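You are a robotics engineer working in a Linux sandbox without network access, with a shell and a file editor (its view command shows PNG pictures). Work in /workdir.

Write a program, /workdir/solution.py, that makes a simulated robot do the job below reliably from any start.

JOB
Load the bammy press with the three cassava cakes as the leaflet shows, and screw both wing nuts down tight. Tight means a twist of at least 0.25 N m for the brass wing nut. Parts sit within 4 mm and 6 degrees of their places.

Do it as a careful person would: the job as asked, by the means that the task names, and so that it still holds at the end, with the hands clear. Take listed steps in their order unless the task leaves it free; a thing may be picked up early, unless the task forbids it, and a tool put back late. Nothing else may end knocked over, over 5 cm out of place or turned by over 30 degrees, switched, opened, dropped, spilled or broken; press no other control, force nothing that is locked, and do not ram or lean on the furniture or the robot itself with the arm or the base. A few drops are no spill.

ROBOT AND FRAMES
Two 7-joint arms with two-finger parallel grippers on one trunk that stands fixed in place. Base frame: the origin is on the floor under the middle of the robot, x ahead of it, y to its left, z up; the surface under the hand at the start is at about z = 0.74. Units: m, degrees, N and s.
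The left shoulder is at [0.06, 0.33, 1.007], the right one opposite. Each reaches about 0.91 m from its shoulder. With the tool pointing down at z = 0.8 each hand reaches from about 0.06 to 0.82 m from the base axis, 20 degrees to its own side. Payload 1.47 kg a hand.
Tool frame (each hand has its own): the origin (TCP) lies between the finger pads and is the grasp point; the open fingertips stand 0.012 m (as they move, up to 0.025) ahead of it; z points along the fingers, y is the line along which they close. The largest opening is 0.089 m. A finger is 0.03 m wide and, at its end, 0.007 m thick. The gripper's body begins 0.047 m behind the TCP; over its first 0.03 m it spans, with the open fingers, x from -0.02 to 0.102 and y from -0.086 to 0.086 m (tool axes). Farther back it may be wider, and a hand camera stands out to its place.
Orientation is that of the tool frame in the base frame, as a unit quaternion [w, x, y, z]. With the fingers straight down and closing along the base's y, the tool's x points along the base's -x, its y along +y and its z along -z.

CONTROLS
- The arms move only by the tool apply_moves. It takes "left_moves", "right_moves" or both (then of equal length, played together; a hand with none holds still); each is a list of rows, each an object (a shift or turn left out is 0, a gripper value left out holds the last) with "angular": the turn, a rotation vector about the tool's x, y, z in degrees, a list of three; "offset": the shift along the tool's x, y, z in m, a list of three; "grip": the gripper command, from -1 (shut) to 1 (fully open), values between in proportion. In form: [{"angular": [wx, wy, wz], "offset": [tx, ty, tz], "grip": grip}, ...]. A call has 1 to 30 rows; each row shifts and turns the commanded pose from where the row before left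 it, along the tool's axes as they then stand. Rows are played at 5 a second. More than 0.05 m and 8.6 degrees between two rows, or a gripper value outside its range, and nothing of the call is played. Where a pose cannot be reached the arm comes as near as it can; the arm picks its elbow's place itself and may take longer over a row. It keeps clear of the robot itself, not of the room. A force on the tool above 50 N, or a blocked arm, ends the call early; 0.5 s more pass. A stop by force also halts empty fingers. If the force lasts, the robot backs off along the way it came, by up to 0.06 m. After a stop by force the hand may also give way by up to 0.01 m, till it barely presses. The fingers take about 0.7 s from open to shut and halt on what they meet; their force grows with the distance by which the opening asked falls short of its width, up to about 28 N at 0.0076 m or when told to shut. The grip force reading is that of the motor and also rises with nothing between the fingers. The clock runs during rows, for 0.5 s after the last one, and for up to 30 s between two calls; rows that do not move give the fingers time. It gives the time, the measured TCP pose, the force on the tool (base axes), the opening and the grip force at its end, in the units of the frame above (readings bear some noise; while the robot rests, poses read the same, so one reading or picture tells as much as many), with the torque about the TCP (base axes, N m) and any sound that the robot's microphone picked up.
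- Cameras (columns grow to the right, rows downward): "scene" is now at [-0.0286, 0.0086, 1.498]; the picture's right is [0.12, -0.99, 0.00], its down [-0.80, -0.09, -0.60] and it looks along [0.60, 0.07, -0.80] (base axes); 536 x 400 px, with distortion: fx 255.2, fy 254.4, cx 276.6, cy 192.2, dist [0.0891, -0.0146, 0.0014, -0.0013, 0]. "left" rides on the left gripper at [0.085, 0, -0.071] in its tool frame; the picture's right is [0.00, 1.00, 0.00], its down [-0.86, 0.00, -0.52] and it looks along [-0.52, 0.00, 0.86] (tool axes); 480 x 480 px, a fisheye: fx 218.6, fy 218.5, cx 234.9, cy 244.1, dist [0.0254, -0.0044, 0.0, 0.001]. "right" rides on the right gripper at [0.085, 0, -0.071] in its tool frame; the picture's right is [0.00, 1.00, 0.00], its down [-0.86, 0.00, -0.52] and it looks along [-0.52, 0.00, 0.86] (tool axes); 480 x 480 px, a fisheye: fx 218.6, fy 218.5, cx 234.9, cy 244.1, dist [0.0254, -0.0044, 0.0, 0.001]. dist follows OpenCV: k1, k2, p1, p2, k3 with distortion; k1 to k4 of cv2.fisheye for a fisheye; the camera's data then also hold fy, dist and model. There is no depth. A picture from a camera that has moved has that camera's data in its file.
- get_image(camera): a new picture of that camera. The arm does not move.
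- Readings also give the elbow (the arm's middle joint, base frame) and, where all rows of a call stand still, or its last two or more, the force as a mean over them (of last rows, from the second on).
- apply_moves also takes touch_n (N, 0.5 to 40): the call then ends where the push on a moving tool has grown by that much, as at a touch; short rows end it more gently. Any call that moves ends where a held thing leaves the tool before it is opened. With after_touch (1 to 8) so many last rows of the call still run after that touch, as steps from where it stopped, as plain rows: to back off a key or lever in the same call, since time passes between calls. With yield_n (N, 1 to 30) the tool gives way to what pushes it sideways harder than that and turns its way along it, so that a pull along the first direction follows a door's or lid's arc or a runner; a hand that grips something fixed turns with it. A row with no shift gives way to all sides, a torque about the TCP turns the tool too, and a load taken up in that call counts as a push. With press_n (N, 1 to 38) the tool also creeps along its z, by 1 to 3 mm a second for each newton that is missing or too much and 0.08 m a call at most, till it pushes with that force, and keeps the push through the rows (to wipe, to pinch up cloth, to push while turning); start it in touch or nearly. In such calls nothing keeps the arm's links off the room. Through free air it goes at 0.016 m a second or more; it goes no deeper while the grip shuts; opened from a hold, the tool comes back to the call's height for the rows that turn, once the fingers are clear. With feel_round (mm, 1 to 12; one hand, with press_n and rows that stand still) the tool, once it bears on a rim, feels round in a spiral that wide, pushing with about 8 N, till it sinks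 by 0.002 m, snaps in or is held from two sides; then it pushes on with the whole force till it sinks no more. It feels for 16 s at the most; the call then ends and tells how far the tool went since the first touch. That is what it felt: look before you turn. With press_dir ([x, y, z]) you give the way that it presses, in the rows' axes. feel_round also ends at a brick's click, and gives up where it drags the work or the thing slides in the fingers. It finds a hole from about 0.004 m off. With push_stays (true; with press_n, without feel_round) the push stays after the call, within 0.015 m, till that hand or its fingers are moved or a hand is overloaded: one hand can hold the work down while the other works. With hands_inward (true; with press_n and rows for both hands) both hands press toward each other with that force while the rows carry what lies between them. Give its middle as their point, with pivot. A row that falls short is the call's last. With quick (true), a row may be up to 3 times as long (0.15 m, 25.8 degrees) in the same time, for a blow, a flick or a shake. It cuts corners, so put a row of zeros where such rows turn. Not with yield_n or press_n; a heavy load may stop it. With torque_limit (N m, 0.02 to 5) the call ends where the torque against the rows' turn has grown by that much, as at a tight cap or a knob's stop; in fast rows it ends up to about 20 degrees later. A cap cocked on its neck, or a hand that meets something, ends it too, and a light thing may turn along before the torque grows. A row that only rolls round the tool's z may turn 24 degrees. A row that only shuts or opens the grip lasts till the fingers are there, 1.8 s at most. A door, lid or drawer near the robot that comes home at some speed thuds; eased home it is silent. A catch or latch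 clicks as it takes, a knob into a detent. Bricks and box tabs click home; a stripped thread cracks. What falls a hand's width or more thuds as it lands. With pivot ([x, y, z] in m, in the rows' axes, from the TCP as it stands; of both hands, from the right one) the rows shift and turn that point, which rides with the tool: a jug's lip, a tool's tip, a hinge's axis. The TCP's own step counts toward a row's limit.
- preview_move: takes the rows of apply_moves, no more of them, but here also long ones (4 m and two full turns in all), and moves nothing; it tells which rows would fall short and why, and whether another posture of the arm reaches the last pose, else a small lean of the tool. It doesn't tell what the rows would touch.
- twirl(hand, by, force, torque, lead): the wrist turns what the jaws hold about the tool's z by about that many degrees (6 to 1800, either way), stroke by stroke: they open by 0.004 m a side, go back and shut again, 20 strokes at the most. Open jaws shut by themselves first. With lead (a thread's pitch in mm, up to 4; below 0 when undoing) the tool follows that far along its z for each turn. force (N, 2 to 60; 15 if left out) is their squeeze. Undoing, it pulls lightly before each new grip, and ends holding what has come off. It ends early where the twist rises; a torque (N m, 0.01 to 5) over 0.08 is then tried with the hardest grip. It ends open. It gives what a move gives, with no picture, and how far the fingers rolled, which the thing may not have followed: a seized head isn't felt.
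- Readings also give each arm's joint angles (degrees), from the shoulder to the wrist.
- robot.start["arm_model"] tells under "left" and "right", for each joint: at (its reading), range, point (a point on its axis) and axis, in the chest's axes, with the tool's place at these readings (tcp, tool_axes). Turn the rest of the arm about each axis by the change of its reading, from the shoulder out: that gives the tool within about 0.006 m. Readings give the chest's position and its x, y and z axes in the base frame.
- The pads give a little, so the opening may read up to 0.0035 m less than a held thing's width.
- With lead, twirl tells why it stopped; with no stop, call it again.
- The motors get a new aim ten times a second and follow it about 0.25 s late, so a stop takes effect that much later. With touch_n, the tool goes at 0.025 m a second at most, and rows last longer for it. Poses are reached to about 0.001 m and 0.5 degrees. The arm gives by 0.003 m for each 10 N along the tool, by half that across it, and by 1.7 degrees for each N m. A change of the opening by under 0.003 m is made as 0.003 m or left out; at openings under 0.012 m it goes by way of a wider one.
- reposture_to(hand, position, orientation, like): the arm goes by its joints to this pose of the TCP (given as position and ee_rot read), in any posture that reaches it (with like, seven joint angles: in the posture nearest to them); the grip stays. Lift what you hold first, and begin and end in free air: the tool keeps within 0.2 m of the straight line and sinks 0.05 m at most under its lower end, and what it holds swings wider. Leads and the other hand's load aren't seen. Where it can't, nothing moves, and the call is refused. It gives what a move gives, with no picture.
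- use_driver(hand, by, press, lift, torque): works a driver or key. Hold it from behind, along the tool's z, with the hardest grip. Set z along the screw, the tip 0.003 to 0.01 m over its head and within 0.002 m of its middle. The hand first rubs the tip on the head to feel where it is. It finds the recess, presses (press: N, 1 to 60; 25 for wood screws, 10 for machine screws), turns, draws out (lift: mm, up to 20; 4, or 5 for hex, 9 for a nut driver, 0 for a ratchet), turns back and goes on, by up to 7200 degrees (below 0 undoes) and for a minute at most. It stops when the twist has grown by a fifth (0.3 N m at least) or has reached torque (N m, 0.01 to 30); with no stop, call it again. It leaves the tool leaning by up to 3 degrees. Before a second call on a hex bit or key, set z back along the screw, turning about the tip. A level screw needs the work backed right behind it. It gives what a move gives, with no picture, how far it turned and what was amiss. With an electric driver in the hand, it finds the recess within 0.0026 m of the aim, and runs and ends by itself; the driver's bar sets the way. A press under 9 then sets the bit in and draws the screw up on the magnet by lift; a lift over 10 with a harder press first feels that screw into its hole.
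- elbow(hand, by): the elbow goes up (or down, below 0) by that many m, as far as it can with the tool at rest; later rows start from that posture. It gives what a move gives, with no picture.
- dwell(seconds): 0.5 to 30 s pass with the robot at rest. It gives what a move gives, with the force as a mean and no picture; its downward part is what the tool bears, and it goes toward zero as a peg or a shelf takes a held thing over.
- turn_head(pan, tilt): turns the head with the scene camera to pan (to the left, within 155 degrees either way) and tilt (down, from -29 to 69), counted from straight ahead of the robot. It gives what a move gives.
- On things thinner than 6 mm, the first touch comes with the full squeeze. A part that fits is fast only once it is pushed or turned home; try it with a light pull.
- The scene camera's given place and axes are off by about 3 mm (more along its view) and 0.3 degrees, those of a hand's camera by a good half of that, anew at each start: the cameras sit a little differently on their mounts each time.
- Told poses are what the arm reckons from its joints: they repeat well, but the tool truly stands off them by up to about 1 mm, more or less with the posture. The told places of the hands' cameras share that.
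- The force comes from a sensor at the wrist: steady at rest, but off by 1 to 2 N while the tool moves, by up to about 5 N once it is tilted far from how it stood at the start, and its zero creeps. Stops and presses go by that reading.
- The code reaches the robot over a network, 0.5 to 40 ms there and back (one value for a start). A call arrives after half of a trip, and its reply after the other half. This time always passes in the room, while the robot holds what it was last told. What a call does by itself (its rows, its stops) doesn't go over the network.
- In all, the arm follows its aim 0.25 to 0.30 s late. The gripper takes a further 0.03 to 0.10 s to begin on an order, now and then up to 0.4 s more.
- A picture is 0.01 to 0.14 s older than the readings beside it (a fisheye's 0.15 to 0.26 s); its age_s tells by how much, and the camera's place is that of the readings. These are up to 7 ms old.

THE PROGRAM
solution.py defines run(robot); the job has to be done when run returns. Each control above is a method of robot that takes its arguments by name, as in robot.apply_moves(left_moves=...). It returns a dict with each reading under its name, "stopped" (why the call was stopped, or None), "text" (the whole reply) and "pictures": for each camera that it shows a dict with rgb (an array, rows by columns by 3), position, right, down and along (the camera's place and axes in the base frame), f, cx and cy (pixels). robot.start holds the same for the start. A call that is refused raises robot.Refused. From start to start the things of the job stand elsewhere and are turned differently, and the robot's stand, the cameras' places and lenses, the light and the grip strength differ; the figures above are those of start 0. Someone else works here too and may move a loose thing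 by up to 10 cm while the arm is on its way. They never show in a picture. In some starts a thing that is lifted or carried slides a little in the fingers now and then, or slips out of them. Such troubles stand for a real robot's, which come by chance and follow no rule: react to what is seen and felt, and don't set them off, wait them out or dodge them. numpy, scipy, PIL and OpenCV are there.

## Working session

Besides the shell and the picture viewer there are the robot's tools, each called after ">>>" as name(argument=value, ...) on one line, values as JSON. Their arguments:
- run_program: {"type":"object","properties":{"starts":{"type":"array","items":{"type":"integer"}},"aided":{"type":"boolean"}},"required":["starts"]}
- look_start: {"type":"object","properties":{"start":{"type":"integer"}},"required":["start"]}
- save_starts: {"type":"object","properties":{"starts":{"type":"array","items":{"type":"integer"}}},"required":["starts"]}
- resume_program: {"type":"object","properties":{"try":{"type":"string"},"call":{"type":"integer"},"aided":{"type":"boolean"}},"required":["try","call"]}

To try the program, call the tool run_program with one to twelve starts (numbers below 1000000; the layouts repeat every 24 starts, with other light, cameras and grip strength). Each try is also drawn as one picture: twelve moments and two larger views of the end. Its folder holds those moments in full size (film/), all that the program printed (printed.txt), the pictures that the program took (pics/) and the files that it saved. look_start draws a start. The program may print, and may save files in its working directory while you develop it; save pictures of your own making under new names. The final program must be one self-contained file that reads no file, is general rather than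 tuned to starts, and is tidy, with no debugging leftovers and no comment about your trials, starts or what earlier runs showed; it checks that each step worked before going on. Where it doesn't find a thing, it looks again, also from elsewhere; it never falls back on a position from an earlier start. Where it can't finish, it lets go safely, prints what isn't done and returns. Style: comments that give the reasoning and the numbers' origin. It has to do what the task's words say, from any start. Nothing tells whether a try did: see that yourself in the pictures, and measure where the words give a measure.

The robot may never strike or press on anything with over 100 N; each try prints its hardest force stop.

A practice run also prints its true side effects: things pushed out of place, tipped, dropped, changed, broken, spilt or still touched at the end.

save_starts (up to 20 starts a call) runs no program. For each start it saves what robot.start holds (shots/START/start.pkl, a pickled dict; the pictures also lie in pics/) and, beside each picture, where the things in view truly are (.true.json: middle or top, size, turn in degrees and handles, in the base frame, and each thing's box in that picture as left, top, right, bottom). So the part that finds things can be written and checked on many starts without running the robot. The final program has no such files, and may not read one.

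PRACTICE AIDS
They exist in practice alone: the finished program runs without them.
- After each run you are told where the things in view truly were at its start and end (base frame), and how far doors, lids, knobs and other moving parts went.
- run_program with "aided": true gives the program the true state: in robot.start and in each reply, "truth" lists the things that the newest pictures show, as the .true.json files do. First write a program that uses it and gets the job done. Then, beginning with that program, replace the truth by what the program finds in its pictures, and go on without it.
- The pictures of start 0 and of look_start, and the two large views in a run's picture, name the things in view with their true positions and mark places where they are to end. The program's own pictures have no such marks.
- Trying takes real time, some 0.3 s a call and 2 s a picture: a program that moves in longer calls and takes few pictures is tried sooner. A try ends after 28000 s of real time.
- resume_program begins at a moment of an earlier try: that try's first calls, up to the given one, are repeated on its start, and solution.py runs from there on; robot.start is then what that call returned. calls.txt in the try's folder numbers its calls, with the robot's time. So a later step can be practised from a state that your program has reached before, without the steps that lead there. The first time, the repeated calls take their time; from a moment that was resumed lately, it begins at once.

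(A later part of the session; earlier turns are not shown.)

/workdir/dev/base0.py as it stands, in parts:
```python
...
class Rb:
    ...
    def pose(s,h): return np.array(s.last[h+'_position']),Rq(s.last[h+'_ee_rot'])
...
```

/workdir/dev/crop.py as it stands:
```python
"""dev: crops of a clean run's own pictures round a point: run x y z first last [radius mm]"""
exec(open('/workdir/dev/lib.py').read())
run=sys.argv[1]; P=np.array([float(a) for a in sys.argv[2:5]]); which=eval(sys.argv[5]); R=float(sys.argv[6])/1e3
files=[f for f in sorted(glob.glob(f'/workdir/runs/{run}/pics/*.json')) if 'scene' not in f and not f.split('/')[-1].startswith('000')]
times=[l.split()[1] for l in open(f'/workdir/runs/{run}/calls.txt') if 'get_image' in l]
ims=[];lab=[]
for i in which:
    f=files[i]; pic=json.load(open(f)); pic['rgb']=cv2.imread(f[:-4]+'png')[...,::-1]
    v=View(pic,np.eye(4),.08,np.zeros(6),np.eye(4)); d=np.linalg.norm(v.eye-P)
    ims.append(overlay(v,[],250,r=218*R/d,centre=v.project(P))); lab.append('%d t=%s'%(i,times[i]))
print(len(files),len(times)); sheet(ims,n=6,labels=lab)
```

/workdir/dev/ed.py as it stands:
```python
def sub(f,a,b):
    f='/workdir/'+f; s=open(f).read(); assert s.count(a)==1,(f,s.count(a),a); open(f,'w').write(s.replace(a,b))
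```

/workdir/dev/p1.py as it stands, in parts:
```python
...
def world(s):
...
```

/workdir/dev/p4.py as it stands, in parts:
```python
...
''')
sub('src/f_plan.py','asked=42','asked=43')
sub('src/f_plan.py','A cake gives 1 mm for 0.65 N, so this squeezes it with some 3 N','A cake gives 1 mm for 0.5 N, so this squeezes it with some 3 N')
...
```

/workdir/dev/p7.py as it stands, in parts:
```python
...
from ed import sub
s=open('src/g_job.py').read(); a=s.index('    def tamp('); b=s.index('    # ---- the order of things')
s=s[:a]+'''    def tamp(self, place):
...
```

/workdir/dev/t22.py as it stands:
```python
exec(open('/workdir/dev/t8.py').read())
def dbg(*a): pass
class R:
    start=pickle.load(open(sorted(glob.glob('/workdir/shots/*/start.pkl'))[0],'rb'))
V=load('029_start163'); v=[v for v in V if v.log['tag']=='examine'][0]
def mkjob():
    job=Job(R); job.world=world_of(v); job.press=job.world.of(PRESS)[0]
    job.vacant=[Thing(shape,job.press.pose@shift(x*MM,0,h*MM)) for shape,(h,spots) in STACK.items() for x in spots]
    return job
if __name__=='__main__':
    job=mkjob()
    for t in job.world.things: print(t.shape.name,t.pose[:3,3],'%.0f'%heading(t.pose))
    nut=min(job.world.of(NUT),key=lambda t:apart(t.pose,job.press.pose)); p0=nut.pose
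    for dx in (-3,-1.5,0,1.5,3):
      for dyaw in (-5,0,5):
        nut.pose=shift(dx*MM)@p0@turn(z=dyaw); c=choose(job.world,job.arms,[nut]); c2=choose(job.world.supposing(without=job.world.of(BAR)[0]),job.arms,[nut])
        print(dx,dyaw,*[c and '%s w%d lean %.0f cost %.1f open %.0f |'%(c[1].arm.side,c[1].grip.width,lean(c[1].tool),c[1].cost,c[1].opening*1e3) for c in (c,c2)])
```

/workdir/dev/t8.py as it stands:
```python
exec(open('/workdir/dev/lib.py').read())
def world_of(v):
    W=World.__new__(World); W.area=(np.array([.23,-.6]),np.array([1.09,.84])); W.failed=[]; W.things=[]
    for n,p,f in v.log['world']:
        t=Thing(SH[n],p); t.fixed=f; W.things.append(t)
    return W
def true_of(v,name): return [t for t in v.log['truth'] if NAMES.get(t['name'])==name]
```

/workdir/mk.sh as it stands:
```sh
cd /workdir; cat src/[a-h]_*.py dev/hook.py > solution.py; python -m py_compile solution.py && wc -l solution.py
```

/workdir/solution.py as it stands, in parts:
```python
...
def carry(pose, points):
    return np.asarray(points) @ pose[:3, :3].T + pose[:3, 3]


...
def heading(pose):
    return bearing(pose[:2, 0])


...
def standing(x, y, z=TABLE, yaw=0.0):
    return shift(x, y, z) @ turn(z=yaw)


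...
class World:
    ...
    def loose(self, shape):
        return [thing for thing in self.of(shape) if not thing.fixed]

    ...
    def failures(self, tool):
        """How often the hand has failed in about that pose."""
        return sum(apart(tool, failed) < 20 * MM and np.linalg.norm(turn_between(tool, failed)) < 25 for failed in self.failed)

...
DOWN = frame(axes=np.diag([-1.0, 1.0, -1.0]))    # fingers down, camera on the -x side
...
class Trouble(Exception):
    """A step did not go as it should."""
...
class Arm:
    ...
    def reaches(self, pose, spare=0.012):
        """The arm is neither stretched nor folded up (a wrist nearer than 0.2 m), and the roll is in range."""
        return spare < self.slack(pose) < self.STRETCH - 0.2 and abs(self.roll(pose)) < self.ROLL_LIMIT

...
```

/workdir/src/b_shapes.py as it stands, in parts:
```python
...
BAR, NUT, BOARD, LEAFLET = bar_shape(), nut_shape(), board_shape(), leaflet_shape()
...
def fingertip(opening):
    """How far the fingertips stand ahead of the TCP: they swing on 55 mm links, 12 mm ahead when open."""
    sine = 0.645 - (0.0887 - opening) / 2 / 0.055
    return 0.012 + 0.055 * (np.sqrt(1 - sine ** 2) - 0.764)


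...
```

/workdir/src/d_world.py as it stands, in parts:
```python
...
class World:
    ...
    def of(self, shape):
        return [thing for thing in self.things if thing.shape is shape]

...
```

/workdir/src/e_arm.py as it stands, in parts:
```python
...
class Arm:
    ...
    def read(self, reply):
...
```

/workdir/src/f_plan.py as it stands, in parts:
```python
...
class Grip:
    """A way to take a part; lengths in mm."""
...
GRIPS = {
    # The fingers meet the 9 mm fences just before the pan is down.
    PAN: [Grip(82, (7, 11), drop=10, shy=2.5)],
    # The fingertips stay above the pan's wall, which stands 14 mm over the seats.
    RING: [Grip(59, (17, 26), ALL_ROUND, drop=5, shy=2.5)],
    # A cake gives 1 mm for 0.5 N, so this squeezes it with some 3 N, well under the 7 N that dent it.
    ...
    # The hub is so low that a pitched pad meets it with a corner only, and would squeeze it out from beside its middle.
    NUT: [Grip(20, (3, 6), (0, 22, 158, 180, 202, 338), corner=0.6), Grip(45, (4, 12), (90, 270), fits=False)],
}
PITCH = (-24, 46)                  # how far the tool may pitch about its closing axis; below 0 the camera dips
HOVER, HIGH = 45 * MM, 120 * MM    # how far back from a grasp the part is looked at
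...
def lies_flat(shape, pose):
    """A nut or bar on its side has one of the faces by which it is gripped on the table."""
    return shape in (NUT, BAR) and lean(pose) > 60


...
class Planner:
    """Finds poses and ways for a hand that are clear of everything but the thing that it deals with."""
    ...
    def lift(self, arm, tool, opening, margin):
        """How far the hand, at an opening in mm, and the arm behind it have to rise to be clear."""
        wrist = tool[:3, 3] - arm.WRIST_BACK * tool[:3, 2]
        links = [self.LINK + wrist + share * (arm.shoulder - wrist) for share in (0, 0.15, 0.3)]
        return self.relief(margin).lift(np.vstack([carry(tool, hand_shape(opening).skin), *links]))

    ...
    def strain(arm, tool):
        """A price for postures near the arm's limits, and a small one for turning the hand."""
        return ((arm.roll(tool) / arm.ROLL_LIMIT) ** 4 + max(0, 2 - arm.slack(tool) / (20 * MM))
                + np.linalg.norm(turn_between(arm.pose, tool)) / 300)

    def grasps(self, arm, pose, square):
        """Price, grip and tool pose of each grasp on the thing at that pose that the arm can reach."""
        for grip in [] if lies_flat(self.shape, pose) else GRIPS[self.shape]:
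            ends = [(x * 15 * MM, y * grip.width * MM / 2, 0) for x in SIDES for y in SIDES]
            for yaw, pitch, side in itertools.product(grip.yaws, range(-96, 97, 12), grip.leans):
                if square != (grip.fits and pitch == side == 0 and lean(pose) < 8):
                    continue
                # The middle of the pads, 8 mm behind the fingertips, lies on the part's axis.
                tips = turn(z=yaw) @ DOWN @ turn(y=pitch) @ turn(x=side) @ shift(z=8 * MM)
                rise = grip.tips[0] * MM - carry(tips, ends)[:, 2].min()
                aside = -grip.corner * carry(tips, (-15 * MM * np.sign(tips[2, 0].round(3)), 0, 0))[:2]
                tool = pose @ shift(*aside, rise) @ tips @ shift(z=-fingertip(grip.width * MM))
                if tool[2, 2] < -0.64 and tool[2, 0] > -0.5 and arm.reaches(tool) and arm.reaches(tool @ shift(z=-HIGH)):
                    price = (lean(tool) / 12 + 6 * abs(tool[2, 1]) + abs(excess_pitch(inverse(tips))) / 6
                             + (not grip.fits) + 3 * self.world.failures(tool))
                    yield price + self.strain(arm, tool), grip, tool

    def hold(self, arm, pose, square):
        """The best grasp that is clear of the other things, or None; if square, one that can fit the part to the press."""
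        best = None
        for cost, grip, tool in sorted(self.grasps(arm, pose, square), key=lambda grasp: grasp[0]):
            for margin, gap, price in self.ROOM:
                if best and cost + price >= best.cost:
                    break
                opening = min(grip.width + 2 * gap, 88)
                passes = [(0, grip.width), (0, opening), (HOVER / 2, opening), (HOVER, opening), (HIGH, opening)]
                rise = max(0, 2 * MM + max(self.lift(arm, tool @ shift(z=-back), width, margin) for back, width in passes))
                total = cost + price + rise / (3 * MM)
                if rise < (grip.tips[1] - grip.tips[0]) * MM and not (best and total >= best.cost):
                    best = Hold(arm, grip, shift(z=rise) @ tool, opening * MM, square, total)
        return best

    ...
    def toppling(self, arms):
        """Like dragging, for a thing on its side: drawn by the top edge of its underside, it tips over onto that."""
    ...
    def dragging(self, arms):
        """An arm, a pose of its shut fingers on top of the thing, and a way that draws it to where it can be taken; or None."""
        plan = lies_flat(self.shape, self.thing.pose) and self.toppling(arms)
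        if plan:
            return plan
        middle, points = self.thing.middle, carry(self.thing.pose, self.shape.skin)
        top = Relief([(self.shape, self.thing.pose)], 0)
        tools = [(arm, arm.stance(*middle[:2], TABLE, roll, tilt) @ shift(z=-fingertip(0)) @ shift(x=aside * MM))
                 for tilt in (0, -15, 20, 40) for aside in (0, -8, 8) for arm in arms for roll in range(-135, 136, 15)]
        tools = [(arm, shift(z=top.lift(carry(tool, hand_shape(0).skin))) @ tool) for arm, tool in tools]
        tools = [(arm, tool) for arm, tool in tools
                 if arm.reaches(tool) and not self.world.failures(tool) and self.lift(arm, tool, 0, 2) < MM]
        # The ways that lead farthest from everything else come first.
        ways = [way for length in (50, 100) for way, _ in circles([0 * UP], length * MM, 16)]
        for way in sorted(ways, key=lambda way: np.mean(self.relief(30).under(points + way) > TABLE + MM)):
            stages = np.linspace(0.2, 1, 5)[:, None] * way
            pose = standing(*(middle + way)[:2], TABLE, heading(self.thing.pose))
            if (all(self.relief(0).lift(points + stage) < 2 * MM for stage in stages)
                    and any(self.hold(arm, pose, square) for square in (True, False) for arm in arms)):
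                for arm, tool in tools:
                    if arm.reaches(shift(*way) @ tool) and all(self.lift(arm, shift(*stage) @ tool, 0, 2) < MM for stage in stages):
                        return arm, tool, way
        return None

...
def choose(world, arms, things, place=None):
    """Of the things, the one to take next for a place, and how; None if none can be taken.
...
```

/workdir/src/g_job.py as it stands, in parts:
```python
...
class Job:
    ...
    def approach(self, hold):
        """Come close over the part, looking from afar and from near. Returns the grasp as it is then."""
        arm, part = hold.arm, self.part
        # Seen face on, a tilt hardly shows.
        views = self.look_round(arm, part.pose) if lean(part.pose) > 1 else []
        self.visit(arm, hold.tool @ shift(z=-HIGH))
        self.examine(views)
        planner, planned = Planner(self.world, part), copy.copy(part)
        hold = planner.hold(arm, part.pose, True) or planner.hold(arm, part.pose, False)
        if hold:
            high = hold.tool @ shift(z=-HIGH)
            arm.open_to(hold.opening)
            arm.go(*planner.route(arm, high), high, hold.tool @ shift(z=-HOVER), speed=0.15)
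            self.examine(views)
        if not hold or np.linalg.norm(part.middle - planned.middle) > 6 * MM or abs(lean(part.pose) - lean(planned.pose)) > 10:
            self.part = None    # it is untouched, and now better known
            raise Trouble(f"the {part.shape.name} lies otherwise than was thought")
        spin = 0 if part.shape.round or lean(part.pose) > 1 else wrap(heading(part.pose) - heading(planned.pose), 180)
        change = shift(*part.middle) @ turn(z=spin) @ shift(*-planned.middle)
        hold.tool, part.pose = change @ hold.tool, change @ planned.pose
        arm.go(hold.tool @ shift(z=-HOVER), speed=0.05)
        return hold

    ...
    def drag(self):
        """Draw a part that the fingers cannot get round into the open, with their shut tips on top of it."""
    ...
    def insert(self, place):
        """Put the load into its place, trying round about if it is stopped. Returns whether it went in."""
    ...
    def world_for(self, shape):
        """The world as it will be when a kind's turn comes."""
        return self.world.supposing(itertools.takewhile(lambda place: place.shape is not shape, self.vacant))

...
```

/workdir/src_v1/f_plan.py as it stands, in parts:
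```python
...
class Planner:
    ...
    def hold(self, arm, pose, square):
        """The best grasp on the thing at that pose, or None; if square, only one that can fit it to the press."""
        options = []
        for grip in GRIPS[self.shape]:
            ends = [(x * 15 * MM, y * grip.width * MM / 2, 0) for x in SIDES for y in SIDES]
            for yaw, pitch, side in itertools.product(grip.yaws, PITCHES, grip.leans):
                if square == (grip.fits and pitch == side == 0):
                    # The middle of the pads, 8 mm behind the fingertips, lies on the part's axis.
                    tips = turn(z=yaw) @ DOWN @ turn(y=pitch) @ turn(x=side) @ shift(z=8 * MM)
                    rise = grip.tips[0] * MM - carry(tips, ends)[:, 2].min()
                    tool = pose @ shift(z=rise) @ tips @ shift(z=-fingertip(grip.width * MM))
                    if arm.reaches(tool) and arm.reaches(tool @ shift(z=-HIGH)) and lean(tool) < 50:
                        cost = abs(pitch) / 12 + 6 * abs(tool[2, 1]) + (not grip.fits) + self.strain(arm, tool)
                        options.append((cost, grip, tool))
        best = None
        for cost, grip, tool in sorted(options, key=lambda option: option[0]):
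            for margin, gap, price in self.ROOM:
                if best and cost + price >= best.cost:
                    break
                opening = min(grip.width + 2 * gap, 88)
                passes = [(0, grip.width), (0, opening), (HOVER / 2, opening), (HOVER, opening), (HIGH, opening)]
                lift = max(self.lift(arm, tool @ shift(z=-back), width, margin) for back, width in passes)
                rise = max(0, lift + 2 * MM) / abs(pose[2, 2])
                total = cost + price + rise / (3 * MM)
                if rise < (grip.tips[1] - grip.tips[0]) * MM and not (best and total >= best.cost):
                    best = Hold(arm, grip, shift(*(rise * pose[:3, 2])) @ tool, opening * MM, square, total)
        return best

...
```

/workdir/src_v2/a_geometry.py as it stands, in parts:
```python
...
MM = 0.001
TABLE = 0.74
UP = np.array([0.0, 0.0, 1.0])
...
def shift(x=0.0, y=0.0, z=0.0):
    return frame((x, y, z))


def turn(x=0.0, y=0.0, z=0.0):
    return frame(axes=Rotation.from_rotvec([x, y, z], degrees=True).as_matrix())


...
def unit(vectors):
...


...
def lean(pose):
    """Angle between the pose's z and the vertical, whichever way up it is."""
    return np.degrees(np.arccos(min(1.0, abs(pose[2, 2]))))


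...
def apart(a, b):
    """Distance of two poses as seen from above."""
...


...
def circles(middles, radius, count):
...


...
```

```bash
cd /workdir; cat > dev/p8.py <<'EOF'
import sys; sys.path.insert(0,'dev')
from ed import sub
sub('src/f_plan.py','''    NUT: [Grip(20, (3, 6), (0, 22, 158, 180, 202, 338), corner=0.6), Grip(45, (4, 12), (90, 270), fits=False)],
''','''    NUT: [Grip(20, (3, 6), (0, 11, 22, 158, 169, 180, 191, 202, 338, 349), corner=0.6),
          Grip(45, (4, 12), (90, 270, 80, 100, 260, 280), fits=False)],
''')
sub('src/f_plan.py','''        ways = [way for length in (50, 100) for way, _ in circles([0 * UP], length * MM, 16)]
''','''        ways = [way for length in (50, 100) for way, _ in circles([0 * UP], length * MM, 16)]
        if self.shape is NUT and lean(self.thing.pose) < 8:
            ways = [way for way in ways if abs(unit(way) @ self.thing.pose[:3, 0]) > 0.95]    # across its wings it tips over
''')
EOF
python dev/p8.py; cat > dev/t23.py <<'EOF'
__name__='x'; exec(open('/workdir/dev/t22.py').read())
job=mkjob(); nut=min(job.world.of(NUT),key=lambda t:apart(t.pose,job.press.pose)); p0=nut.pose
late=job.world_for(NUT); late.things=[t for t in late.things if t in job.vacant or t.fixed or t is nut or t.shape is BOARD]
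sh=lambda c: c and '%s w%d lean %.0f cost %.1f open %.0f |'%(c[1].arm.side,c[1].grip.width,lean(c[1].tool),c[1].cost,c[1].opening*1e3)
for dx in (-8,-5,-3,0,3):
  for dyaw in (-5,0,5,30,60):
    nut.pose=shift(dx*MM)@p0@turn(z=dyaw); t0=time.time(); c=choose(job.world,job.arms,[nut]); c2=choose(late,job.arms,[nut]); d=not c2 and Planner(late,nut).dragging(job.arms); d0=not c and Planner(job.world,nut).dragging(job.arms)
    print(dx,dyaw,'now',sh(c),'early drag',d0 and (d0[2][:2]*1e3).round(),'late',sh(c2),'drag',d and (d[0].side,'lean %.0f z %.0f'%(lean(d[1]),1e3*(d[1][2,3]-fingertip(0)-TABLE)),(d[2][:2]*1e3).round()),'%.0fs'%(time.time()-t0))
EOF
timeout 570 python dev/t23.py
```

```text
-8 -5 now left w45 lean 0 cost 5.6 open 51 | early drag False late None drag ('right', 'lean 0 z 23', array([ 38., -92.])) 1s
-8 0 now None early drag [ 19. -46.] late None drag ('right', 'lean 0 z 23', array([ 38., -92.])) 2s
-8 5 now None early drag [ 19. -46.] late None drag ('right', 'lean 0 z 23', array([ 38., -92.])) 1s
-8 30 now None early drag None late None drag ('left', 'lean 0 z 18', array([ 35., -35.])) 1s
-8 60 now right w20 lean 12 cost 2.1 open 36 | early drag False late None drag ('left', 'lean 0 z 13', array([50.,  0.])) 1s
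-5 -5 now left w45 lean 0 cost 3.1 open 55 | early drag False late left w45 lean 0 cost 3.1 open 55 | drag False 0s
-5 0 now left w45 lean 0 cost 5.6 open 51 | early drag False late None drag ('left', 'lean 0 z 23', array([ 19., -46.])) 1s
-5 5 now None early drag [ 19. -46.] late None drag ('left', 'lean 0 z 22', array([ 19., -46.])) 1s
-5 30 now left w20 lean 12 cost 5.5 open 26 | early drag False late None drag ('left', 'lean 0 z 16', array([ 35., -35.])) 1s
-5 60 now right w20 lean 12 cost 1.6 open 36 | early drag False late left w20 lean 0 cost 4.6 open 26 | drag False 0s
-3 -5 now left w45 lean 0 cost 1.6 open 61 | early drag False late left w45 lean 0 cost 3.1 open 55 | drag False 0s
-3 0 now left w45 lean 0 cost 3.1 open 55 | early drag False late None drag ('left', 'lean 0 z 23', array([ 19., -46.])) 1s
-3 5 now None early drag [ 19. -46.] late None drag ('left', 'lean 0 z 22', array([ 19., -46.])) 1s
-3 30 now left w20 lean 12 cost 5.5 open 26 | early drag False late None drag ('left', 'lean 0 z 17', array([ 35., -35.])) 1s
-3 60 now left w20 lean 0 cost 0.6 open 36 | early drag False late left w20 lean 0 cost 2.1 open 30 | drag False 0s
0 -5 now right w45 lean 12 cost 2.7 open 61 | early drag False late left w45 lean 0 cost 1.6 open 61 | drag False 0s
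0 0 now left w45 lean 0 cost 1.6 open 61 | early drag False late left w45 lean 0 cost 3.1 open 55 | drag False 0s
0 5 now left w20 lean 0 cost 4.3 open 26 | early drag False late None drag ('left', 'lean 0 z 21', array([ 19., -46.])) 1s
0 30 now left w20 lean 0 cost 4.5 open 26 | early drag False late None drag ('left', 'lean 0 z 18', array([ 35., -35.])) 1s
0 60 now left w20 lean 0 cost 0.6 open 36 | early drag False late left w20 lean 0 cost 0.6 open 36 | drag False 0s
3 -5 now right w45 lean 12 cost 2.6 open 61 | early drag False late left w45 lean 0 cost 1.6 open 61 | drag False 0s
3 0 now right w45 lean 12 cost 2.7 open 61 | early drag False late left w45 lean 0 cost 1.6 open 61 | drag False 0s
3 5 now left w20 lean 0 cost 4.3 open 26 | early drag False late left w45 lean 0 cost 3.1 open 55 | drag False 0s
3 30 now left w20 lean 0 cost 2.0 open 30 | early drag False late None drag None 1s
3 60 now left w20 lean 0 cost 0.6 open 36 | early drag False late left w20 lean 0 cost 0.6 open 36 | drag False 0s
```

```bash
cd /workdir; python dev/crop.py 034_start211 .685 .08 .748 "[93,94,96,97,99,101,103,104,106,107,109,110,112,113,115,116,119,122]" 60; sed -n 572,600p runs/034_start211/calls.txt | tr '\n' ';'
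```

```text
123 123
572 847.4 s apply_moves;573 851.5 s reposture_to;574 853.1 s apply_moves;575 854.1 s dwell;576 854.2 s get_image;577 855.4 s apply_moves;578 856.9 s apply_moves;579 857.7 s reposture_to;580 860.0 s apply_moves;581 862.3 s apply_moves;582 864.4 s apply_moves;583 865.5 s apply_moves;584 867.3 s apply_moves;585 868.2 s reposture_to;586 869.8 s apply_moves;587 870.8 s dwell;588 870.8 s get_image;589 872.2 s apply_moves;590 875.8 s reposture_to;591 877.3 s apply_moves;592 878.4 s dwell;593 878.4 s get_image;594 885.1 s apply_moves;595 888.0 s reposture_to;596 889.6 s apply_moves;597 890.6 s dwell;598 890.6 s get_image;599 894.2 s apply_moves;600 895.8 s apply_moves;
```

View /workdir/v/a.png

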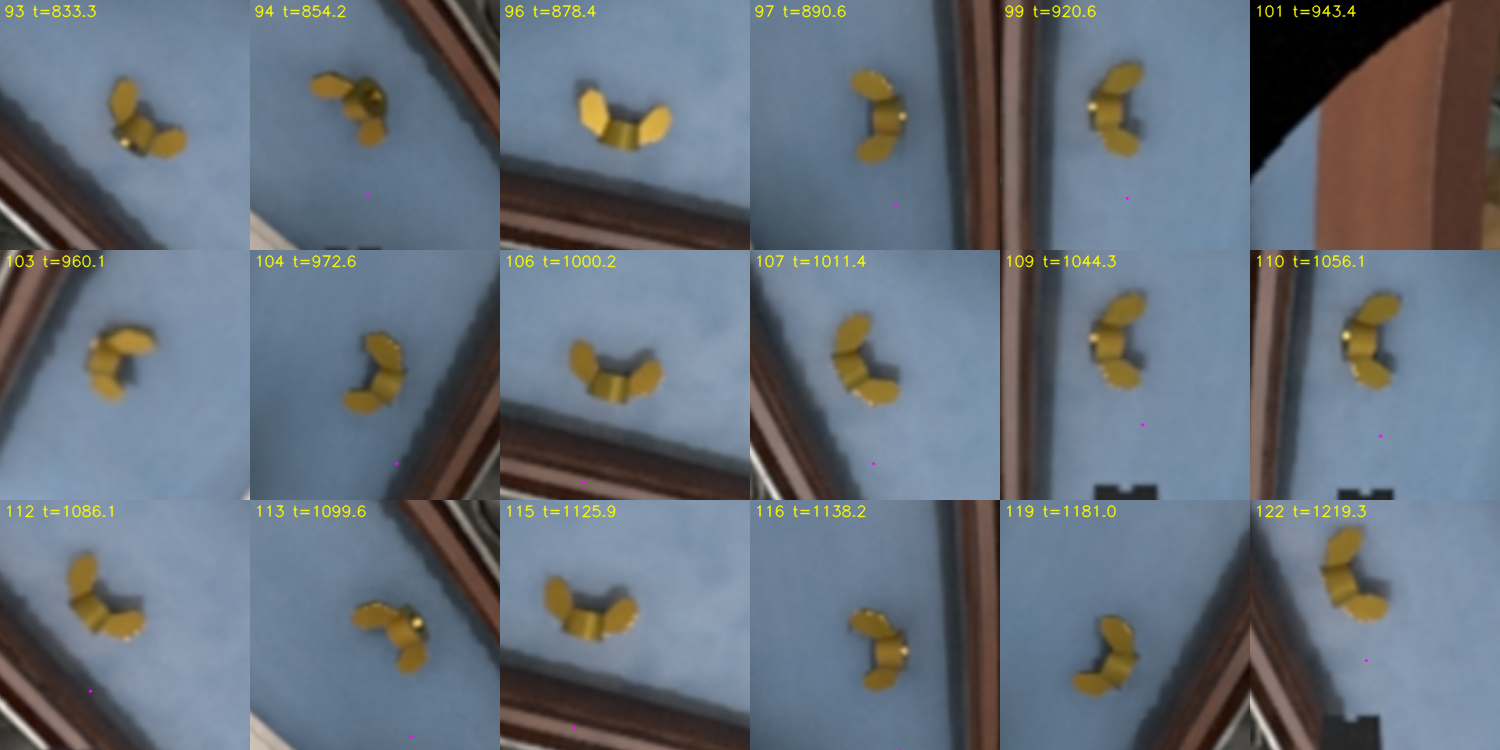

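```bash
cd /workdir; for f in runs/02[5-8]_*/debug.txt; do grep -H -A4 "measured.* nut .* lean \(1[0-9][0-9]\|[6-9][0-9]\) " $f | grep "down #\|shut #\|TROUBLE\|held " | cut -c6-170 | sed 's/.debug.txt//' ; done | head -40; cat dev/stress2.py
```

```text
028_start124-!! TROUBLE no nut can be taken
028_start124-!! TROUBLE no nut can be taken
028_start124-!! TROUBLE no nut can be taken
028_start124-!! TROUBLE no nut can be taken
028_start124-!! TROUBLE no nut can be taken
028_start124-!! TROUBLE no nut can be taken
028_start124-!! TROUBLE no nut can be taken
028_start124-!! TROUBLE the nut lies otherwise than was thought
028_start124-!! TROUBLE no nut can be taken
028_start124-!! TROUBLE the nut lies otherwise than was thought
028_start131-!! TROUBLE the nut lies otherwise than was thought
028_start131-!! TROUBLE no nut can be taken
028_start131-!! TROUBLE no nut can be taken
028_start131-   down #853 t 1255 w 55.3 sq 0.1 F 0.1 -0.8 0.5 T 0.14 0.03 0.03 err 0.9 -0.6 0.3 | -0.0 0.1 -0.0  
028_start131-!! TROUBLE the fingers did not get round the nut
028_start131-!! TROUBLE the nut lies otherwise than was thought
028_start131-!! TROUBLE no nut can be taken
028_start131-!! TROUBLE no nut can be taken
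028_start131-!! TROUBLE no nut can be taken
028_start131-!! TROUBLE no nut can be taken

# ---- dev: drop nuts and the bar on their sides
DROPPED=set()
_carry=Job.carry_to
def carry_to(self,planner,tool):
    place=self.vacant[0]; arm=self.arm
    if traceback.extract_stack()[-2].name=='insert' and place not in DROPPED and place.shape in (BAR,NUT):
        DROPPED.add(place); opts=[]; grip=self.load.hold.grip
        for s in (-68,68):
            for dx,dy in itertools.product((0,-.05,.05,-.1),(0,-.05,.05,-.1,.1)):
                t=shift(dx,dy)@arm.pose@turn(x=s); pts=carry(t@self.load.held,self.part.shape.skin)
                up=max(planner.lift(arm,t,grip.width+8,10),planner.relief(10).lift(pts))+.006; t=shift(z=up)@t
                if arm.reaches(t,.04) and arm.reaches(shift(z=.12)@t,.03) and planner.relief(40).under(pts).max()<TABLE+MM and abs(arm.roll(t))<120: opts.append((t[2,3]+.05*np.hypot(dx,dy),t))
        if opts:
            t=min(opts,key=lambda o:o[0])[1]; high=arm.drawn_in(shift(z=1.0-arm.pose[2,3])@arm.pose)
            arm.go(high,arm.drawn_in(shift(z=1.0-t[2,3])@t),t,speed=.15)
            dbg('DROP',place.shape.name,'height %.0f'%((t[2,3]-TABLE)*1e3))
            arm.open_to((grip.width+14)*MM); arm.rest(.5); self.part.pose=standing(*t[:2,3],TABLE,heading(t@self.load.held)); self.load=None
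            arm.go(arm.drawn_in(shift(z=1.0-t[2,3])@t),high)
            raise Trouble('forced drop')
    _carry(self,planner,tool)
Job.carry_to=carry_to
_round=Job.look_round
def look_round(self,arm,pose):
    views=_round(self,arm,pose); seen={}
    if self.part and traceback.extract_stack()[-2].name=='find':
        for v in views:
            for t in v.truth or []:
                if NAMES.get(t['name'])==self.part.shape.name and not any(o.shape is self.part.shape and np.linalg.norm(o.middle-t['centre'])<.004 for o in self.world.things):
                    seen['%s tilt %.0f'%(_f(np.array(t['centre'])*1e3,0),t['tilt'])]=1
        dbg('LIES',self.part.shape.name,' / '.join(seen) or 'unseen','pics',views[0].n,views[1].n)
    return views
Job.look_round=look_round
_fill=Job.fill
def fill(self,place):
    try: _fill(self,place)
    except Trouble as t:
        dbg('FAILED',t); raise
    if place in DROPPED: dbg('RECOVERED',place.shape.name)
Job.fill=fill
```

```bash
cd /workdir; cat > dev/p9.py <<'EOF'
import sys; sys.path.insert(0,'dev')
from ed import sub
sub('src/f_plan.py','''PITCH = (-24, 46) ''','''SCRAPING = Grip(45, (0, 1), (90, 270), fits=False)    # a nut on its side: its wings' tips stand only 5 mm over the table
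PITCH = (-24, 46) ''')
sub('src/f_plan.py','''        for grip in [] if lies_flat(self.shape, pose) else GRIPS[self.shape]:
            ends =''','''        if lies_flat(self.shape, pose):
            # It is best tipped upright; a nut that has no room for that is first carried into the open.
            if self.shape is NUT and not square and not self.toppling([arm]):
                for yaw, along in itertools.product(SCRAPING.yaws, (17, 10, 24)):
                    tips = standing(*carry(pose, along * MM * UP)[:2], TABLE, heading(pose) + yaw) @ DOWN
                    tool = tips @ shift(z=-fingertip(SCRAPING.width * MM))
                    if arm.reaches(tool) and arm.reaches(tool @ shift(z=-HIGH)):
                        yield abs(along - 17) / 7 + 3 * self.world.failures(tool) + self.strain(arm, tool), SCRAPING, tool
            return
        for grip in GRIPS[self.shape]:
            ends =''')
sub('src/f_plan.py','''                rise = max(0, 2 * MM + max(self.lift(arm, tool @ shift(z=-back), width, margin) for back, width in passes))
''','''                lift = max(self.lift(arm, tool @ shift(z=-back), width, margin) for back, width in passes)
                rise = max(0, lift + min(2, grip.tips[0]) * MM)
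''')
sub('src/g_job.py','''        hold.tool, part.pose = change @ hold.tool, change @ planned.pose
''','''        change[2, 3] *= hold.grip is not SCRAPING    # that one goes by the table's height
        hold.tool, part.pose = change @ hold.tool, change @ planned.pose
''')
EOF
python dev/p9.py; sed -n 540,553p runs/034_start211/calls.txt | tr '\n' ';'
cat > dev/x_side.py <<'EOF'

# ---- dev: the first drag is forced; MODE says along or across the wings
_next=Job.next_part; FORCED=[]
def next_part(self,place):
    nut=self.world.loose(NUT)[0]
    if not FORCED:
        FORCED.append(1); self.part=nut
        if MODE=='across':
            keep=Planner.dragging
            def dragging(P,arms):
                arm,tool,way=keep(P,arms); return arm,tool,np.array([.02,.03,0])
            Planner.dragging=dragging; self.drag(); Planner.dragging=keep
        else: self.drag()
        raise Trouble('forced drag')
    return _next(self,place)
Job.next_part=next_part
EOF
sh mk.sh; cat dev/resume.py >> solution.py; echo "MODE='along'" >> solution.py; cat dev/x_side.py >> solution.py; sed -n '/^_round=Job.look_round/,/^Job.look_round=look_round/p' dev/stress2.py > dev/lies.py; cat dev/lies.py >> solution.py; python -m py_compile solution.py
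```

```text
540 790.0 s apply_moves;541 791.2 s apply_moves;542 792.3 s apply_moves;543 793.5 s apply_moves;544 794.6 s apply_moves;545 795.7 s apply_moves;546 796.9 s apply_moves;547 798.4 s apply_moves;548 799.5 s apply_moves;549 801.0 s apply_moves;550 803.6 s reposture_to;551 805.1 s apply_moves;552 806.2 s dwell;553 806.2 s get_image;1808 solution.py
```

>>> resume_program(try="034_start211", call=549, aided=true)

```text
start 211: the program ran to its end; ended at 1080 s after 181 calls; force stops 0; side effects: none; picture: runs/035_start211/film.png
truly, at the start (base frame, m): drip pan middle [0.408, 0.337, 0.749], turned 57.0 degrees; pierced ring middle [0.623, 0.408, 0.759], turned 151.0 degrees; cassava cake middle [0.414, -0.129, 0.763], turned -147.0 degrees; wooden plunger middle [0.619, -0.204, 0.763], turned -179.0 degrees; pierced ring middle [0.756, 0.414, 0.759], turned 63.0 degrees; cassava cake middle [0.742, -0.356, 0.751], turned 89.0 degrees; wooden plunger middle [0.745, -0.248, 0.763], turned 126.0 degrees; pierced ring middle [0.671, 0.319, 0.759], turned 88.0 degrees; cassava cake middle [0.386, 0.001, 0.751], turned -131.0 degrees; wooden plunger middle [0.902, -0.213, 0.763], turned -106.0 degrees; press bar middle [0.718, 0.07, 0.751], turned -90.0 degrees; brass wing nut middle [0.67, 0.052, 0.752], turned -74.0 degrees; brass wing nut middle [0.697, -0.169, 0.752], turned 104.0 degrees; cassava board middle [0.422, -0.168, 0.746], turned -96.0 degrees
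truly, at the end (base frame, m): drip pan middle [0.588, 0.07, 0.779], turned 89.0 degrees; pierced ring middle [0.589, 0.146, 0.793], turned -14.0 degrees; wooden plunger middle [0.587, 0.071, 0.819], turned -58.0 degrees; pierced ring middle [0.587, -0.005, 0.793], turned -136.0 degrees; wooden plunger middle [0.587, -0.004, 0.819], turned 144.0 degrees; pierced ring middle [0.587, 0.071, 0.793], turned 71.0 degrees; wooden plunger middle [0.59, 0.145, 0.819], turned 133.0 degrees; press bar middle [0.588, 0.069, 0.853], turned -90.0 degrees; brass wing nut middle [0.588, -0.078, 0.876], turned -137.0 degrees; brass wing nut middle [0.588, 0.218, 0.876], turned -148.0 degrees; cassava board middle [0.422, -0.168, 0.746], turned -96.0 degrees
Trying again: forced drag.
The press is loaded and both wing nuts are tight.
real time 1150 pictures 24
```

```bash
cd /workdir; cut -c1-170 runs/035_start211/debug.txt | grep -v "^      pic\|closing\|stroke\|tighten\|calibr" | head -40; sh mk.sh; cat dev/resume.py >> solution.py; echo "MODE='across'" >> solution.py; cat dev/x_side.py dev/lies.py >> solution.py
```

```text
world (array([ 0.23, -0.64]), array([1.09, 0.79])) press 588 68 809, board 423 -169 746, leaflet 867 78 873, nut 670 51 752
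world (array([ 0.23, -0.64]), array([1.09, 0.79])) press 588 68 809, board 423 -169 746, leaflet 867 78 873, nut 670 51 752, pan 588 70 779, ring 589 146 793, ring 587 71
   measured 0.93 nut 669.7 50.4 751.7 yaw 106.3 lean 0 | err -0.3 -1.6 -0.3 yaw -74 tilt 0
   on top #70 t 909 w 0.0 sq 15.8 F 0.5 0.2 0.5 T 0.01 0.10 0.00 err 0.2 0.8 -0.2 | 0.0 0.2 0.3 stopped in row 10 (left hand): the force on the to 
   dragged #71 t 911 w 0.0 sq 15.1 F -0.5 2.0 4.4 T 0.05 0.05 0.00 err -13.3 36.4 -0.4 | 0.1 -0.2 0.3  
   dragged #72 t 913 w 0.0 sq 15.0 F 0.2 -0.2 1.3 T -0.07 0.05 0.00 err -9.7 23.0 -2.4 | -0.0 -0.2 0.5  
   dragged #73 t 915 w 0.0 sq 15.1 F 0.6 1.7 2.3 T 0.00 0.08 -0.01 err -3.9 13.0 -5.5 | -0.1 -0.2 0.3  
   dragged #74 t 918 w 0.0 sq 15.1 F -0.2 0.9 3.8 T 0.03 0.08 0.00 err 0.7 1.3 -5.6 | -0.1 -0.2 0.3  
!! TROUBLE forced drag
LIES nut 677 20 752 tilt 0 pics 18 19
      odd nut level 0.00 odd 0.00 45 deg
      found nut [0.68 0.02 0.75] lean 0
== nut [0.68 0.02 0.74] left square lean 0 cost 5.9 931.4
   measured 0.91 nut 677.6 18.3 751.7 yaw 114.9 lean 0 | err 0.6 -1.7 -0.3 yaw -65 tilt 0
   measured 0.84 nut 677.7 18.3 751.7 yaw 114.6 lean 0 | err 0.7 -1.7 -0.3 yaw -65 tilt 0
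   down #96 t 950 w 25.9 sq 0.0 F 0.7 -0.1 -0.4 T 0.03 0.10 -0.01 err 0.1 -0.5 -1.4 | 0.1 0.3 0.2  
   shut #97 t 950 w 17.6 sq 21.2 F 1.1 -0.6 2.2 T 0.06 0.10 0.00 err 0.4 -0.7 0.4 | -0.0 0.3 0.2  
   held 0.70 seen-thought 0.0 0.1 -0.9 | -0.0 0.0 0.0 | true-thought 0.7 -0.1 -0.4 tilt 0 w 17.6 sq 20.9
   held 0.71 seen-thought 0.0 0.7 -0.2 | -0.0 0.0 0.0 | true-thought 1.3 0.2 0.9 tilt 1 w 17.6 sq 20.9
   align 0.98 62 [-0.68 -0.28]
   over #104 t 958 w 17.6 sq 20.9 F 0.8 -0.1 -0.5 T 0.03 0.11 -0.01 err 0.3 0.1 -0.6 | -0.2 0.3 -0.0  
   lowered #105 t 960 w 17.6 sq 21.4 F 0.2 -0.2 0.0 T 0.05 0.04 -0.02 err 0.5 -0.3 5.8 | -0.4 0.3 -0.0 stopped in row 6 (left hand): the force on the too 
   pressed #106 t 962 w 17.6 sq 21.1 F -3.5 2.9 3.4 T 0.15 0.14 0.04 err -0.6 1.3 0.8 | 0.2 -0.1 60.2  
   pulled #107 t 963 w 17.6 sq 20.6 F -3.9 2.7 1.8 T 0.07 0.11 0.02 err -0.5 1.3 0.8 | 0.4 -0.2 60.3 stopped in row 2 (left hand): the force on the too 
1808 solution.py
```

>>> resume_program(try="034_start211", call=549, aided=true)

```text
start 211: the program ran to its end; ended at 1109 s after 202 calls; force stops 0; side effects: none; picture: runs/036_start211/film.png
truly, at the start (base frame, m): drip pan middle [0.408, 0.337, 0.749], turned 57.0 degrees; pierced ring middle [0.623, 0.408, 0.759], turned 151.0 degrees; cassava cake middle [0.414, -0.129, 0.763], turned -147.0 degrees; wooden plunger middle [0.619, -0.204, 0.763], turned -179.0 degrees; pierced ring middle [0.756, 0.414, 0.759], turned 63.0 degrees; cassava cake middle [0.742, -0.356, 0.751], turned 89.0 degrees; wooden plunger middle [0.745, -0.248, 0.763], turned 126.0 degrees; pierced ring middle [0.671, 0.319, 0.759], turned 88.0 degrees; cassava cake middle [0.386, 0.001, 0.751], turned -131.0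 degrees; wooden plunger middle [0.902, -0.213, 0.763], turned -106.0 degrees; press bar middle [0.718, 0.07, 0.751], turned -90.0 degrees; brass wing nut middle [0.67, 0.052, 0.752], turned -74.0 degrees; brass wing nut middle [0.697, -0.169, 0.752], turned 104.0 degrees; cassava board middle [0.422, -0.168, 0.746], turned -96.0 degrees
truly, at the end (base frame, m): drip pan middle [0.588, 0.07, 0.779], turned 89.0 degrees; pierced ring middle [0.589, 0.146, 0.793], turned -14.0 degrees; wooden plunger middle [0.587, 0.071, 0.819], turned -58.0 degrees; pierced ring middle [0.587, -0.005, 0.793], turned -136.0 degrees; wooden plunger middle [0.587, -0.004, 0.819], turned 144.0 degrees; pierced ring middle [0.587, 0.071, 0.793], turned 71.0 degrees; wooden plunger middle [0.59, 0.145, 0.819], turned 133.0 degrees; press bar middle [0.588, 0.069, 0.853], turned -90.0 degrees; brass wing nut middle [0.588, -0.078, 0.876], turned 5.0 degrees; brass wing nut middle [0.588, 0.218, 0.876], turned -148.0 degrees; cassava board middle [0.422, -0.168, 0.746], turned -96.0 degrees
Trying again: forced drag.
The press is loaded and both wing nuts are tight.
real time 386 pictures 24
```

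```bash
cd /workdir; cut -c1-150 runs/036_start211/debug.txt | grep -v "^      pic\|closing\|stroke\|tighten\|calibr\|world" | head -70
```

```text
   measured 0.90 nut 670.0 50.4 751.7 yaw 106.4 lean 0 | err -0.0 -1.6 -0.3 yaw -74 tilt 0
   on top #70 t 909 w 0.0 sq 16.3 F 0.4 0.4 -0.1 T -0.03 0.08 0.01 err -0.5 -0.0 -0.3 | -0.1 -0.1 -0.2 stopped in row 10 (left hand): the force on the
   dragged #71 t 911 w 0.0 sq 15.0 F -1.0 -0.8 3.9 T -0.04 0.09 0.00 err -14.6 -24.3 -0.1 | 0.4 0.3 -0.1  
   dragged #72 t 913 w 0.0 sq 14.5 F -0.7 -1.2 3.6 T -0.08 0.04 0.00 err -10.2 -17.2 -0.2 | 0.4 0.3 0.0  
   dragged #73 t 915 w 0.0 sq 15.4 F 0.4 0.4 3.6 T 0.04 0.11 -0.01 err -4.4 -8.0 -0.4 | 0.4 0.0 -0.2  
   dragged #74 t 917 w 0.0 sq 15.0 F -1.0 -0.6 3.7 T -0.05 0.16 -0.02 err -0.1 -1.7 -0.5 | 0.3 0.1 -0.1  
!! TROUBLE forced drag
LIES nut 690 78 752 tilt 0 pics 18 19
      odd nut level 0.17 odd 0.32 47 deg
      odd nut level 0.15 odd 0.37 54 deg
      found nut [0.69 0.08 0.75] lean 0
== nut [0.69 0.08 0.74] left square lean 0 cost 0.3 930.3
   measured 0.88 nut 689.2 76.6 751.7 yaw 109.7 lean 0 | err -0.8 -1.4 -0.3 yaw -70 tilt 0
   measured 0.85 nut 689.2 76.6 751.7 yaw 109.6 lean 0 | err -0.8 -1.4 -0.3 yaw -70 tilt 0
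   down #96 t 954 w 36.0 sq 0.0 F 0.6 0.0 -0.4 T 0.02 0.09 0.00 err -0.5 0.5 -0.9 | 0.1 0.3 0.0  
   shut #97 t 955 w 18.9 sq 20.8 F 0.7 0.6 -0.1 T -0.04 0.09 0.00 err -0.5 0.5 -0.7 | 0.1 0.3 0.0  
   held 0.79 seen-thought 0.0 1.6 -0.7 | -0.0 0.0 -0.0 | true-thought -1.0 0.1 -0.6 tilt 1 w 18.9 sq 21.2
   held 0.78 seen-thought 0.0 -0.5 -1.6 | -0.0 -0.0 -0.0 | true-thought -0.2 -1.9 -0.3 tilt 0 w 18.9 sq 20.9
   align 0.98 62 [-1.05 -0.2 ]
   over #104 t 964 w 18.9 sq 20.7 F 0.8 0.4 -0.2 T -0.04 0.11 -0.01 err 0.3 0.2 -0.1 | -0.0 -0.5 -0.3  
   lowered #105 t 965 w 18.4 sq 20.6 F 1.3 0.3 0.7 T 0.06 0.10 0.01 err 0.8 1.1 2.3 | -0.0 0.4 -0.0 stopped in row 6 (left hand): the force on the too
   pressed #106 t 967 w 18.4 sq 21.0 F 0.4 3.6 2.8 T 0.06 0.10 0.03 err 0.8 1.1 2.3 | 0.2 0.4 59.7  
   pulled #107 t 969 w 18.4 sq 20.8 F 1.7 1.0 -0.7 T 0.04 0.09 0.02 err 0.8 1.1 2.3 | 0.2 0.4 59.7 stopped in row 7 (left hand): the force on the too 
```

```bash
cd /workdir; sh mk.sh; cat dev/resume.py dev/lies.py >> solution.py; python -m py_compile solution.py
```

```text
1808 solution.py
```

>>> resume_program(try="034_start211", call=571, aided=true)

```text
start 211: the program ran to its end; ended at 1151 s after 150 calls; force stops 0; side effects: none; picture: runs/037_start211/film.png
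truly, at the start (base frame, m): drip pan middle [0.408, 0.337, 0.749], turned 57.0 degrees; pierced ring middle [0.623, 0.408, 0.759], turned 151.0 degrees; cassava cake middle [0.414, -0.129, 0.763], turned -147.0 degrees; wooden plunger middle [0.619, -0.204, 0.763], turned -179.0 degrees; pierced ring middle [0.756, 0.414, 0.759], turned 63.0 degrees; cassava cake middle [0.742, -0.356, 0.751], turned 89.0 degrees; wooden plunger middle [0.745, -0.248, 0.763], turned 126.0 degrees; pierced ring middle [0.671, 0.319, 0.759], turned 88.0 degrees; cassava cake middle [0.386, 0.001, 0.751], turned -131.0 degrees; wooden plunger middle [0.902, -0.213, 0.763], turned -106.0 degrees; press bar middle [0.718, 0.07, 0.751], turned -90.0 degrees; brass wing nut middle [0.67, 0.052, 0.752], turned -74.0 degrees; brass wing nut middle [0.697, -0.169, 0.752], turned 104.0 degrees; cassava board middle [0.422, -0.168, 0.746], turned -96.0 degrees
truly, at the end (base frame, m): drip pan middle [0.588, 0.07, 0.779], turned 89.0 degrees; pierced ring middle [0.589, 0.146, 0.793], turned -14.0 degrees; wooden plunger middle [0.587, 0.071, 0.819], turned -58.0 degrees; pierced ring middle [0.587, -0.005, 0.793], turned -136.0 degrees; wooden plunger middle [0.587, -0.004, 0.819], turned 144.0 degrees; pierced ring middle [0.587, 0.071, 0.793], turned 71.0 degrees; wooden plunger middle [0.59, 0.145, 0.819], turned 133.0 degrees; press bar middle [0.588, 0.069, 0.853], turned -90.0 degrees; brass wing nut middle [0.687, 0.083, 0.748], turned -90.0 degrees; brass wing nut middle [0.588, 0.218, 0.876], turned -148.0 degrees; cassava board middle [0.422, -0.168, 0.746], turned -96.0 degrees
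Trying again: no nut can be taken.
Trying again: the nut lies otherwise than was thought.
Trying again: there is no free spot for the nut.
Trying again: there is no free spot for the nut.
Trying again: there is no free spot for the nut.
Trying again: there is no free spot for the nut.
Trying again: there is no free spot for the nut.
Trying again: there is no free spot for the nut.
Trying again: there is no free spot for the nut.
Trying again: there is no free spot for the nut.
Trying again: there is no free spot for the nut.
Trying again: there is no free spot for the nut.
Not finished, as no nut could be put in its place. Still to be put in: nut.
real time 491 pictures 38
```

```bash
cd /workdir; cut -c1-150 runs/037_start211/debug.txt | grep -v "^      pic\|closing\|stroke\|tighten\|calibr\|world\|odd nut" | head -70
```

```text
   measured 0.63 nut 688.2 69.4 749.5 yaw 93.1 lean 64 | err -0.8 -2.6 2.5 yaw -87 tilt 118
   on top #70 t 946 w 0.0 sq 16.3 F 0.2 -0.1 -0.3 T 0.02 0.03 -0.01 err 0.7 -0.6 -3.8 | 0.0 0.3 0.0  
   dragged #71 t 948 w 0.0 sq 16.0 F 0.3 -1.2 2.7 T -0.03 0.06 0.01 err -25.3 -27.7 -7.4 | 0.1 0.3 0.0  
   dragged #72 t 950 w 0.0 sq 16.0 F 0.7 -0.2 -0.1 T 0.04 0.11 0.00 err -16.7 -17.6 -12.2 | 0.0 0.3 0.0  
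!! TROUBLE no nut can be taken
LIES nut 688 86 748 tilt 102 pics 18 19
      found nut [0.69 0.08 0.75] lean 77
== nut [0.68 0.08 0.75] left  lean 0 cost 2.7 964.4
   measured 0.59 nut 686.4 84.9 747.6 yaw 93.2 lean 71 | err -1.6 -1.1 -0.4 yaw -87 tilt 102
   measured 0.54 nut 686.1 83.2 750.9 yaw 97.7 lean 89 | err -1.9 -2.8 2.9 yaw -87 tilt 102
!! TROUBLE the nut lies otherwise than was thought
== nut [0.67 0.08 0.75] left  lean 0 cost 1.1 1009.7
   measured 0.55 nut 686.7 85.5 749.8 yaw 90.0 lean 77 | err -1.3 -0.5 1.8 yaw -87 tilt 102
   measured 0.52 nut 686.3 83.6 748.0 yaw 98.1 lean 70 | err -1.7 -2.4 0.0 yaw -87 tilt 102
   down #123 t 1065 w 55.2 sq 0.1 F 0.3 -0.7 -0.3 T 0.13 0.04 -0.01 err -0.1 -0.7 -0.9 | 0.0 0.1 0.1  
   shut #124 t 1066 w 45.6 sq 20.4 F -0.9 0.2 3.2 T 0.10 0.05 0.01 err 0.1 -0.4 0.6 | -0.1 -0.1 0.1  
   held 0.43 seen-thought -0.0 0.6 -2.7 | 0.0 -0.0 -0.0 | true-thought 0.3 0.1 2.1 tilt 102 w 45.6 sq 20.6
!! TROUBLE there is no free spot for the nut
   held 0.41 seen-thought -0.0 0.7 -2.8 | 0.0 -0.0 -0.0 | true-thought 0.2 0.2 2.3 tilt 102 w 45.6 sq 20.7
!! TROUBLE there is no free spot for the nut
   held 0.41 seen-thought -0.0 0.6 -2.8 | 0.0 -0.0 -0.0 | true-thought 0.2 0.2 2.3 tilt 102 w 45.6 sq 21.2
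!! TROUBLE there is no free spot for the nut
   held 0.41 seen-thought -0.0 0.6 -2.7 | 0.0 -0.0 -0.0 | true-thought 0.2 0.2 2.3 tilt 102 w 45.6 sq 20.9
!! TROUBLE there is no free spot for the nut
   held 0.47 seen-thought -0.0 0.7 -2.8 | 0.0 -0.0 -0.0 | true-thought 0.2 0.2 2.3 tilt 102 w 45.6 sq 20.4
!! TROUBLE there is no free spot for the nut
   held 0.46 seen-thought -0.0 0.7 -2.7 | 0.0 -0.0 -0.0 | true-thought 0.2 0.2 2.3 tilt 102 w 45.6 sq 20.8
!! TROUBLE there is no free spot for the nut
   held 0.44 seen-thought -0.0 0.7 -2.7 | 0.0 -0.0 -0.0 | true-thought 0.2 0.2 2.3 tilt 102 w 45.6 sq 20.6
!! TROUBLE there is no free spot for the nut
   held 0.43 seen-thought -0.0 0.6 -2.8 | 0.0 -0.0 -0.0 | true-thought 0.2 0.2 2.3 tilt 102 w 45.6 sq 20.2
!! TROUBLE there is no free spot for the nut
   held 0.44 seen-thought -0.0 0.5 -2.8 | 0.0 -0.0 -0.0 | true-thought 0.2 0.2 2.3 tilt 102 w 45.6 sq 21.2
!! TROUBLE there is no free spot for the nut
   held 0.41 seen-thought -0.0 0.6 -2.8 | 0.0 -0.0 -0.0 | true-thought 0.2 0.2 2.3 tilt 102 w 45.6 sq 20.6
!! TROUBLE there is no free spot for the nut
```

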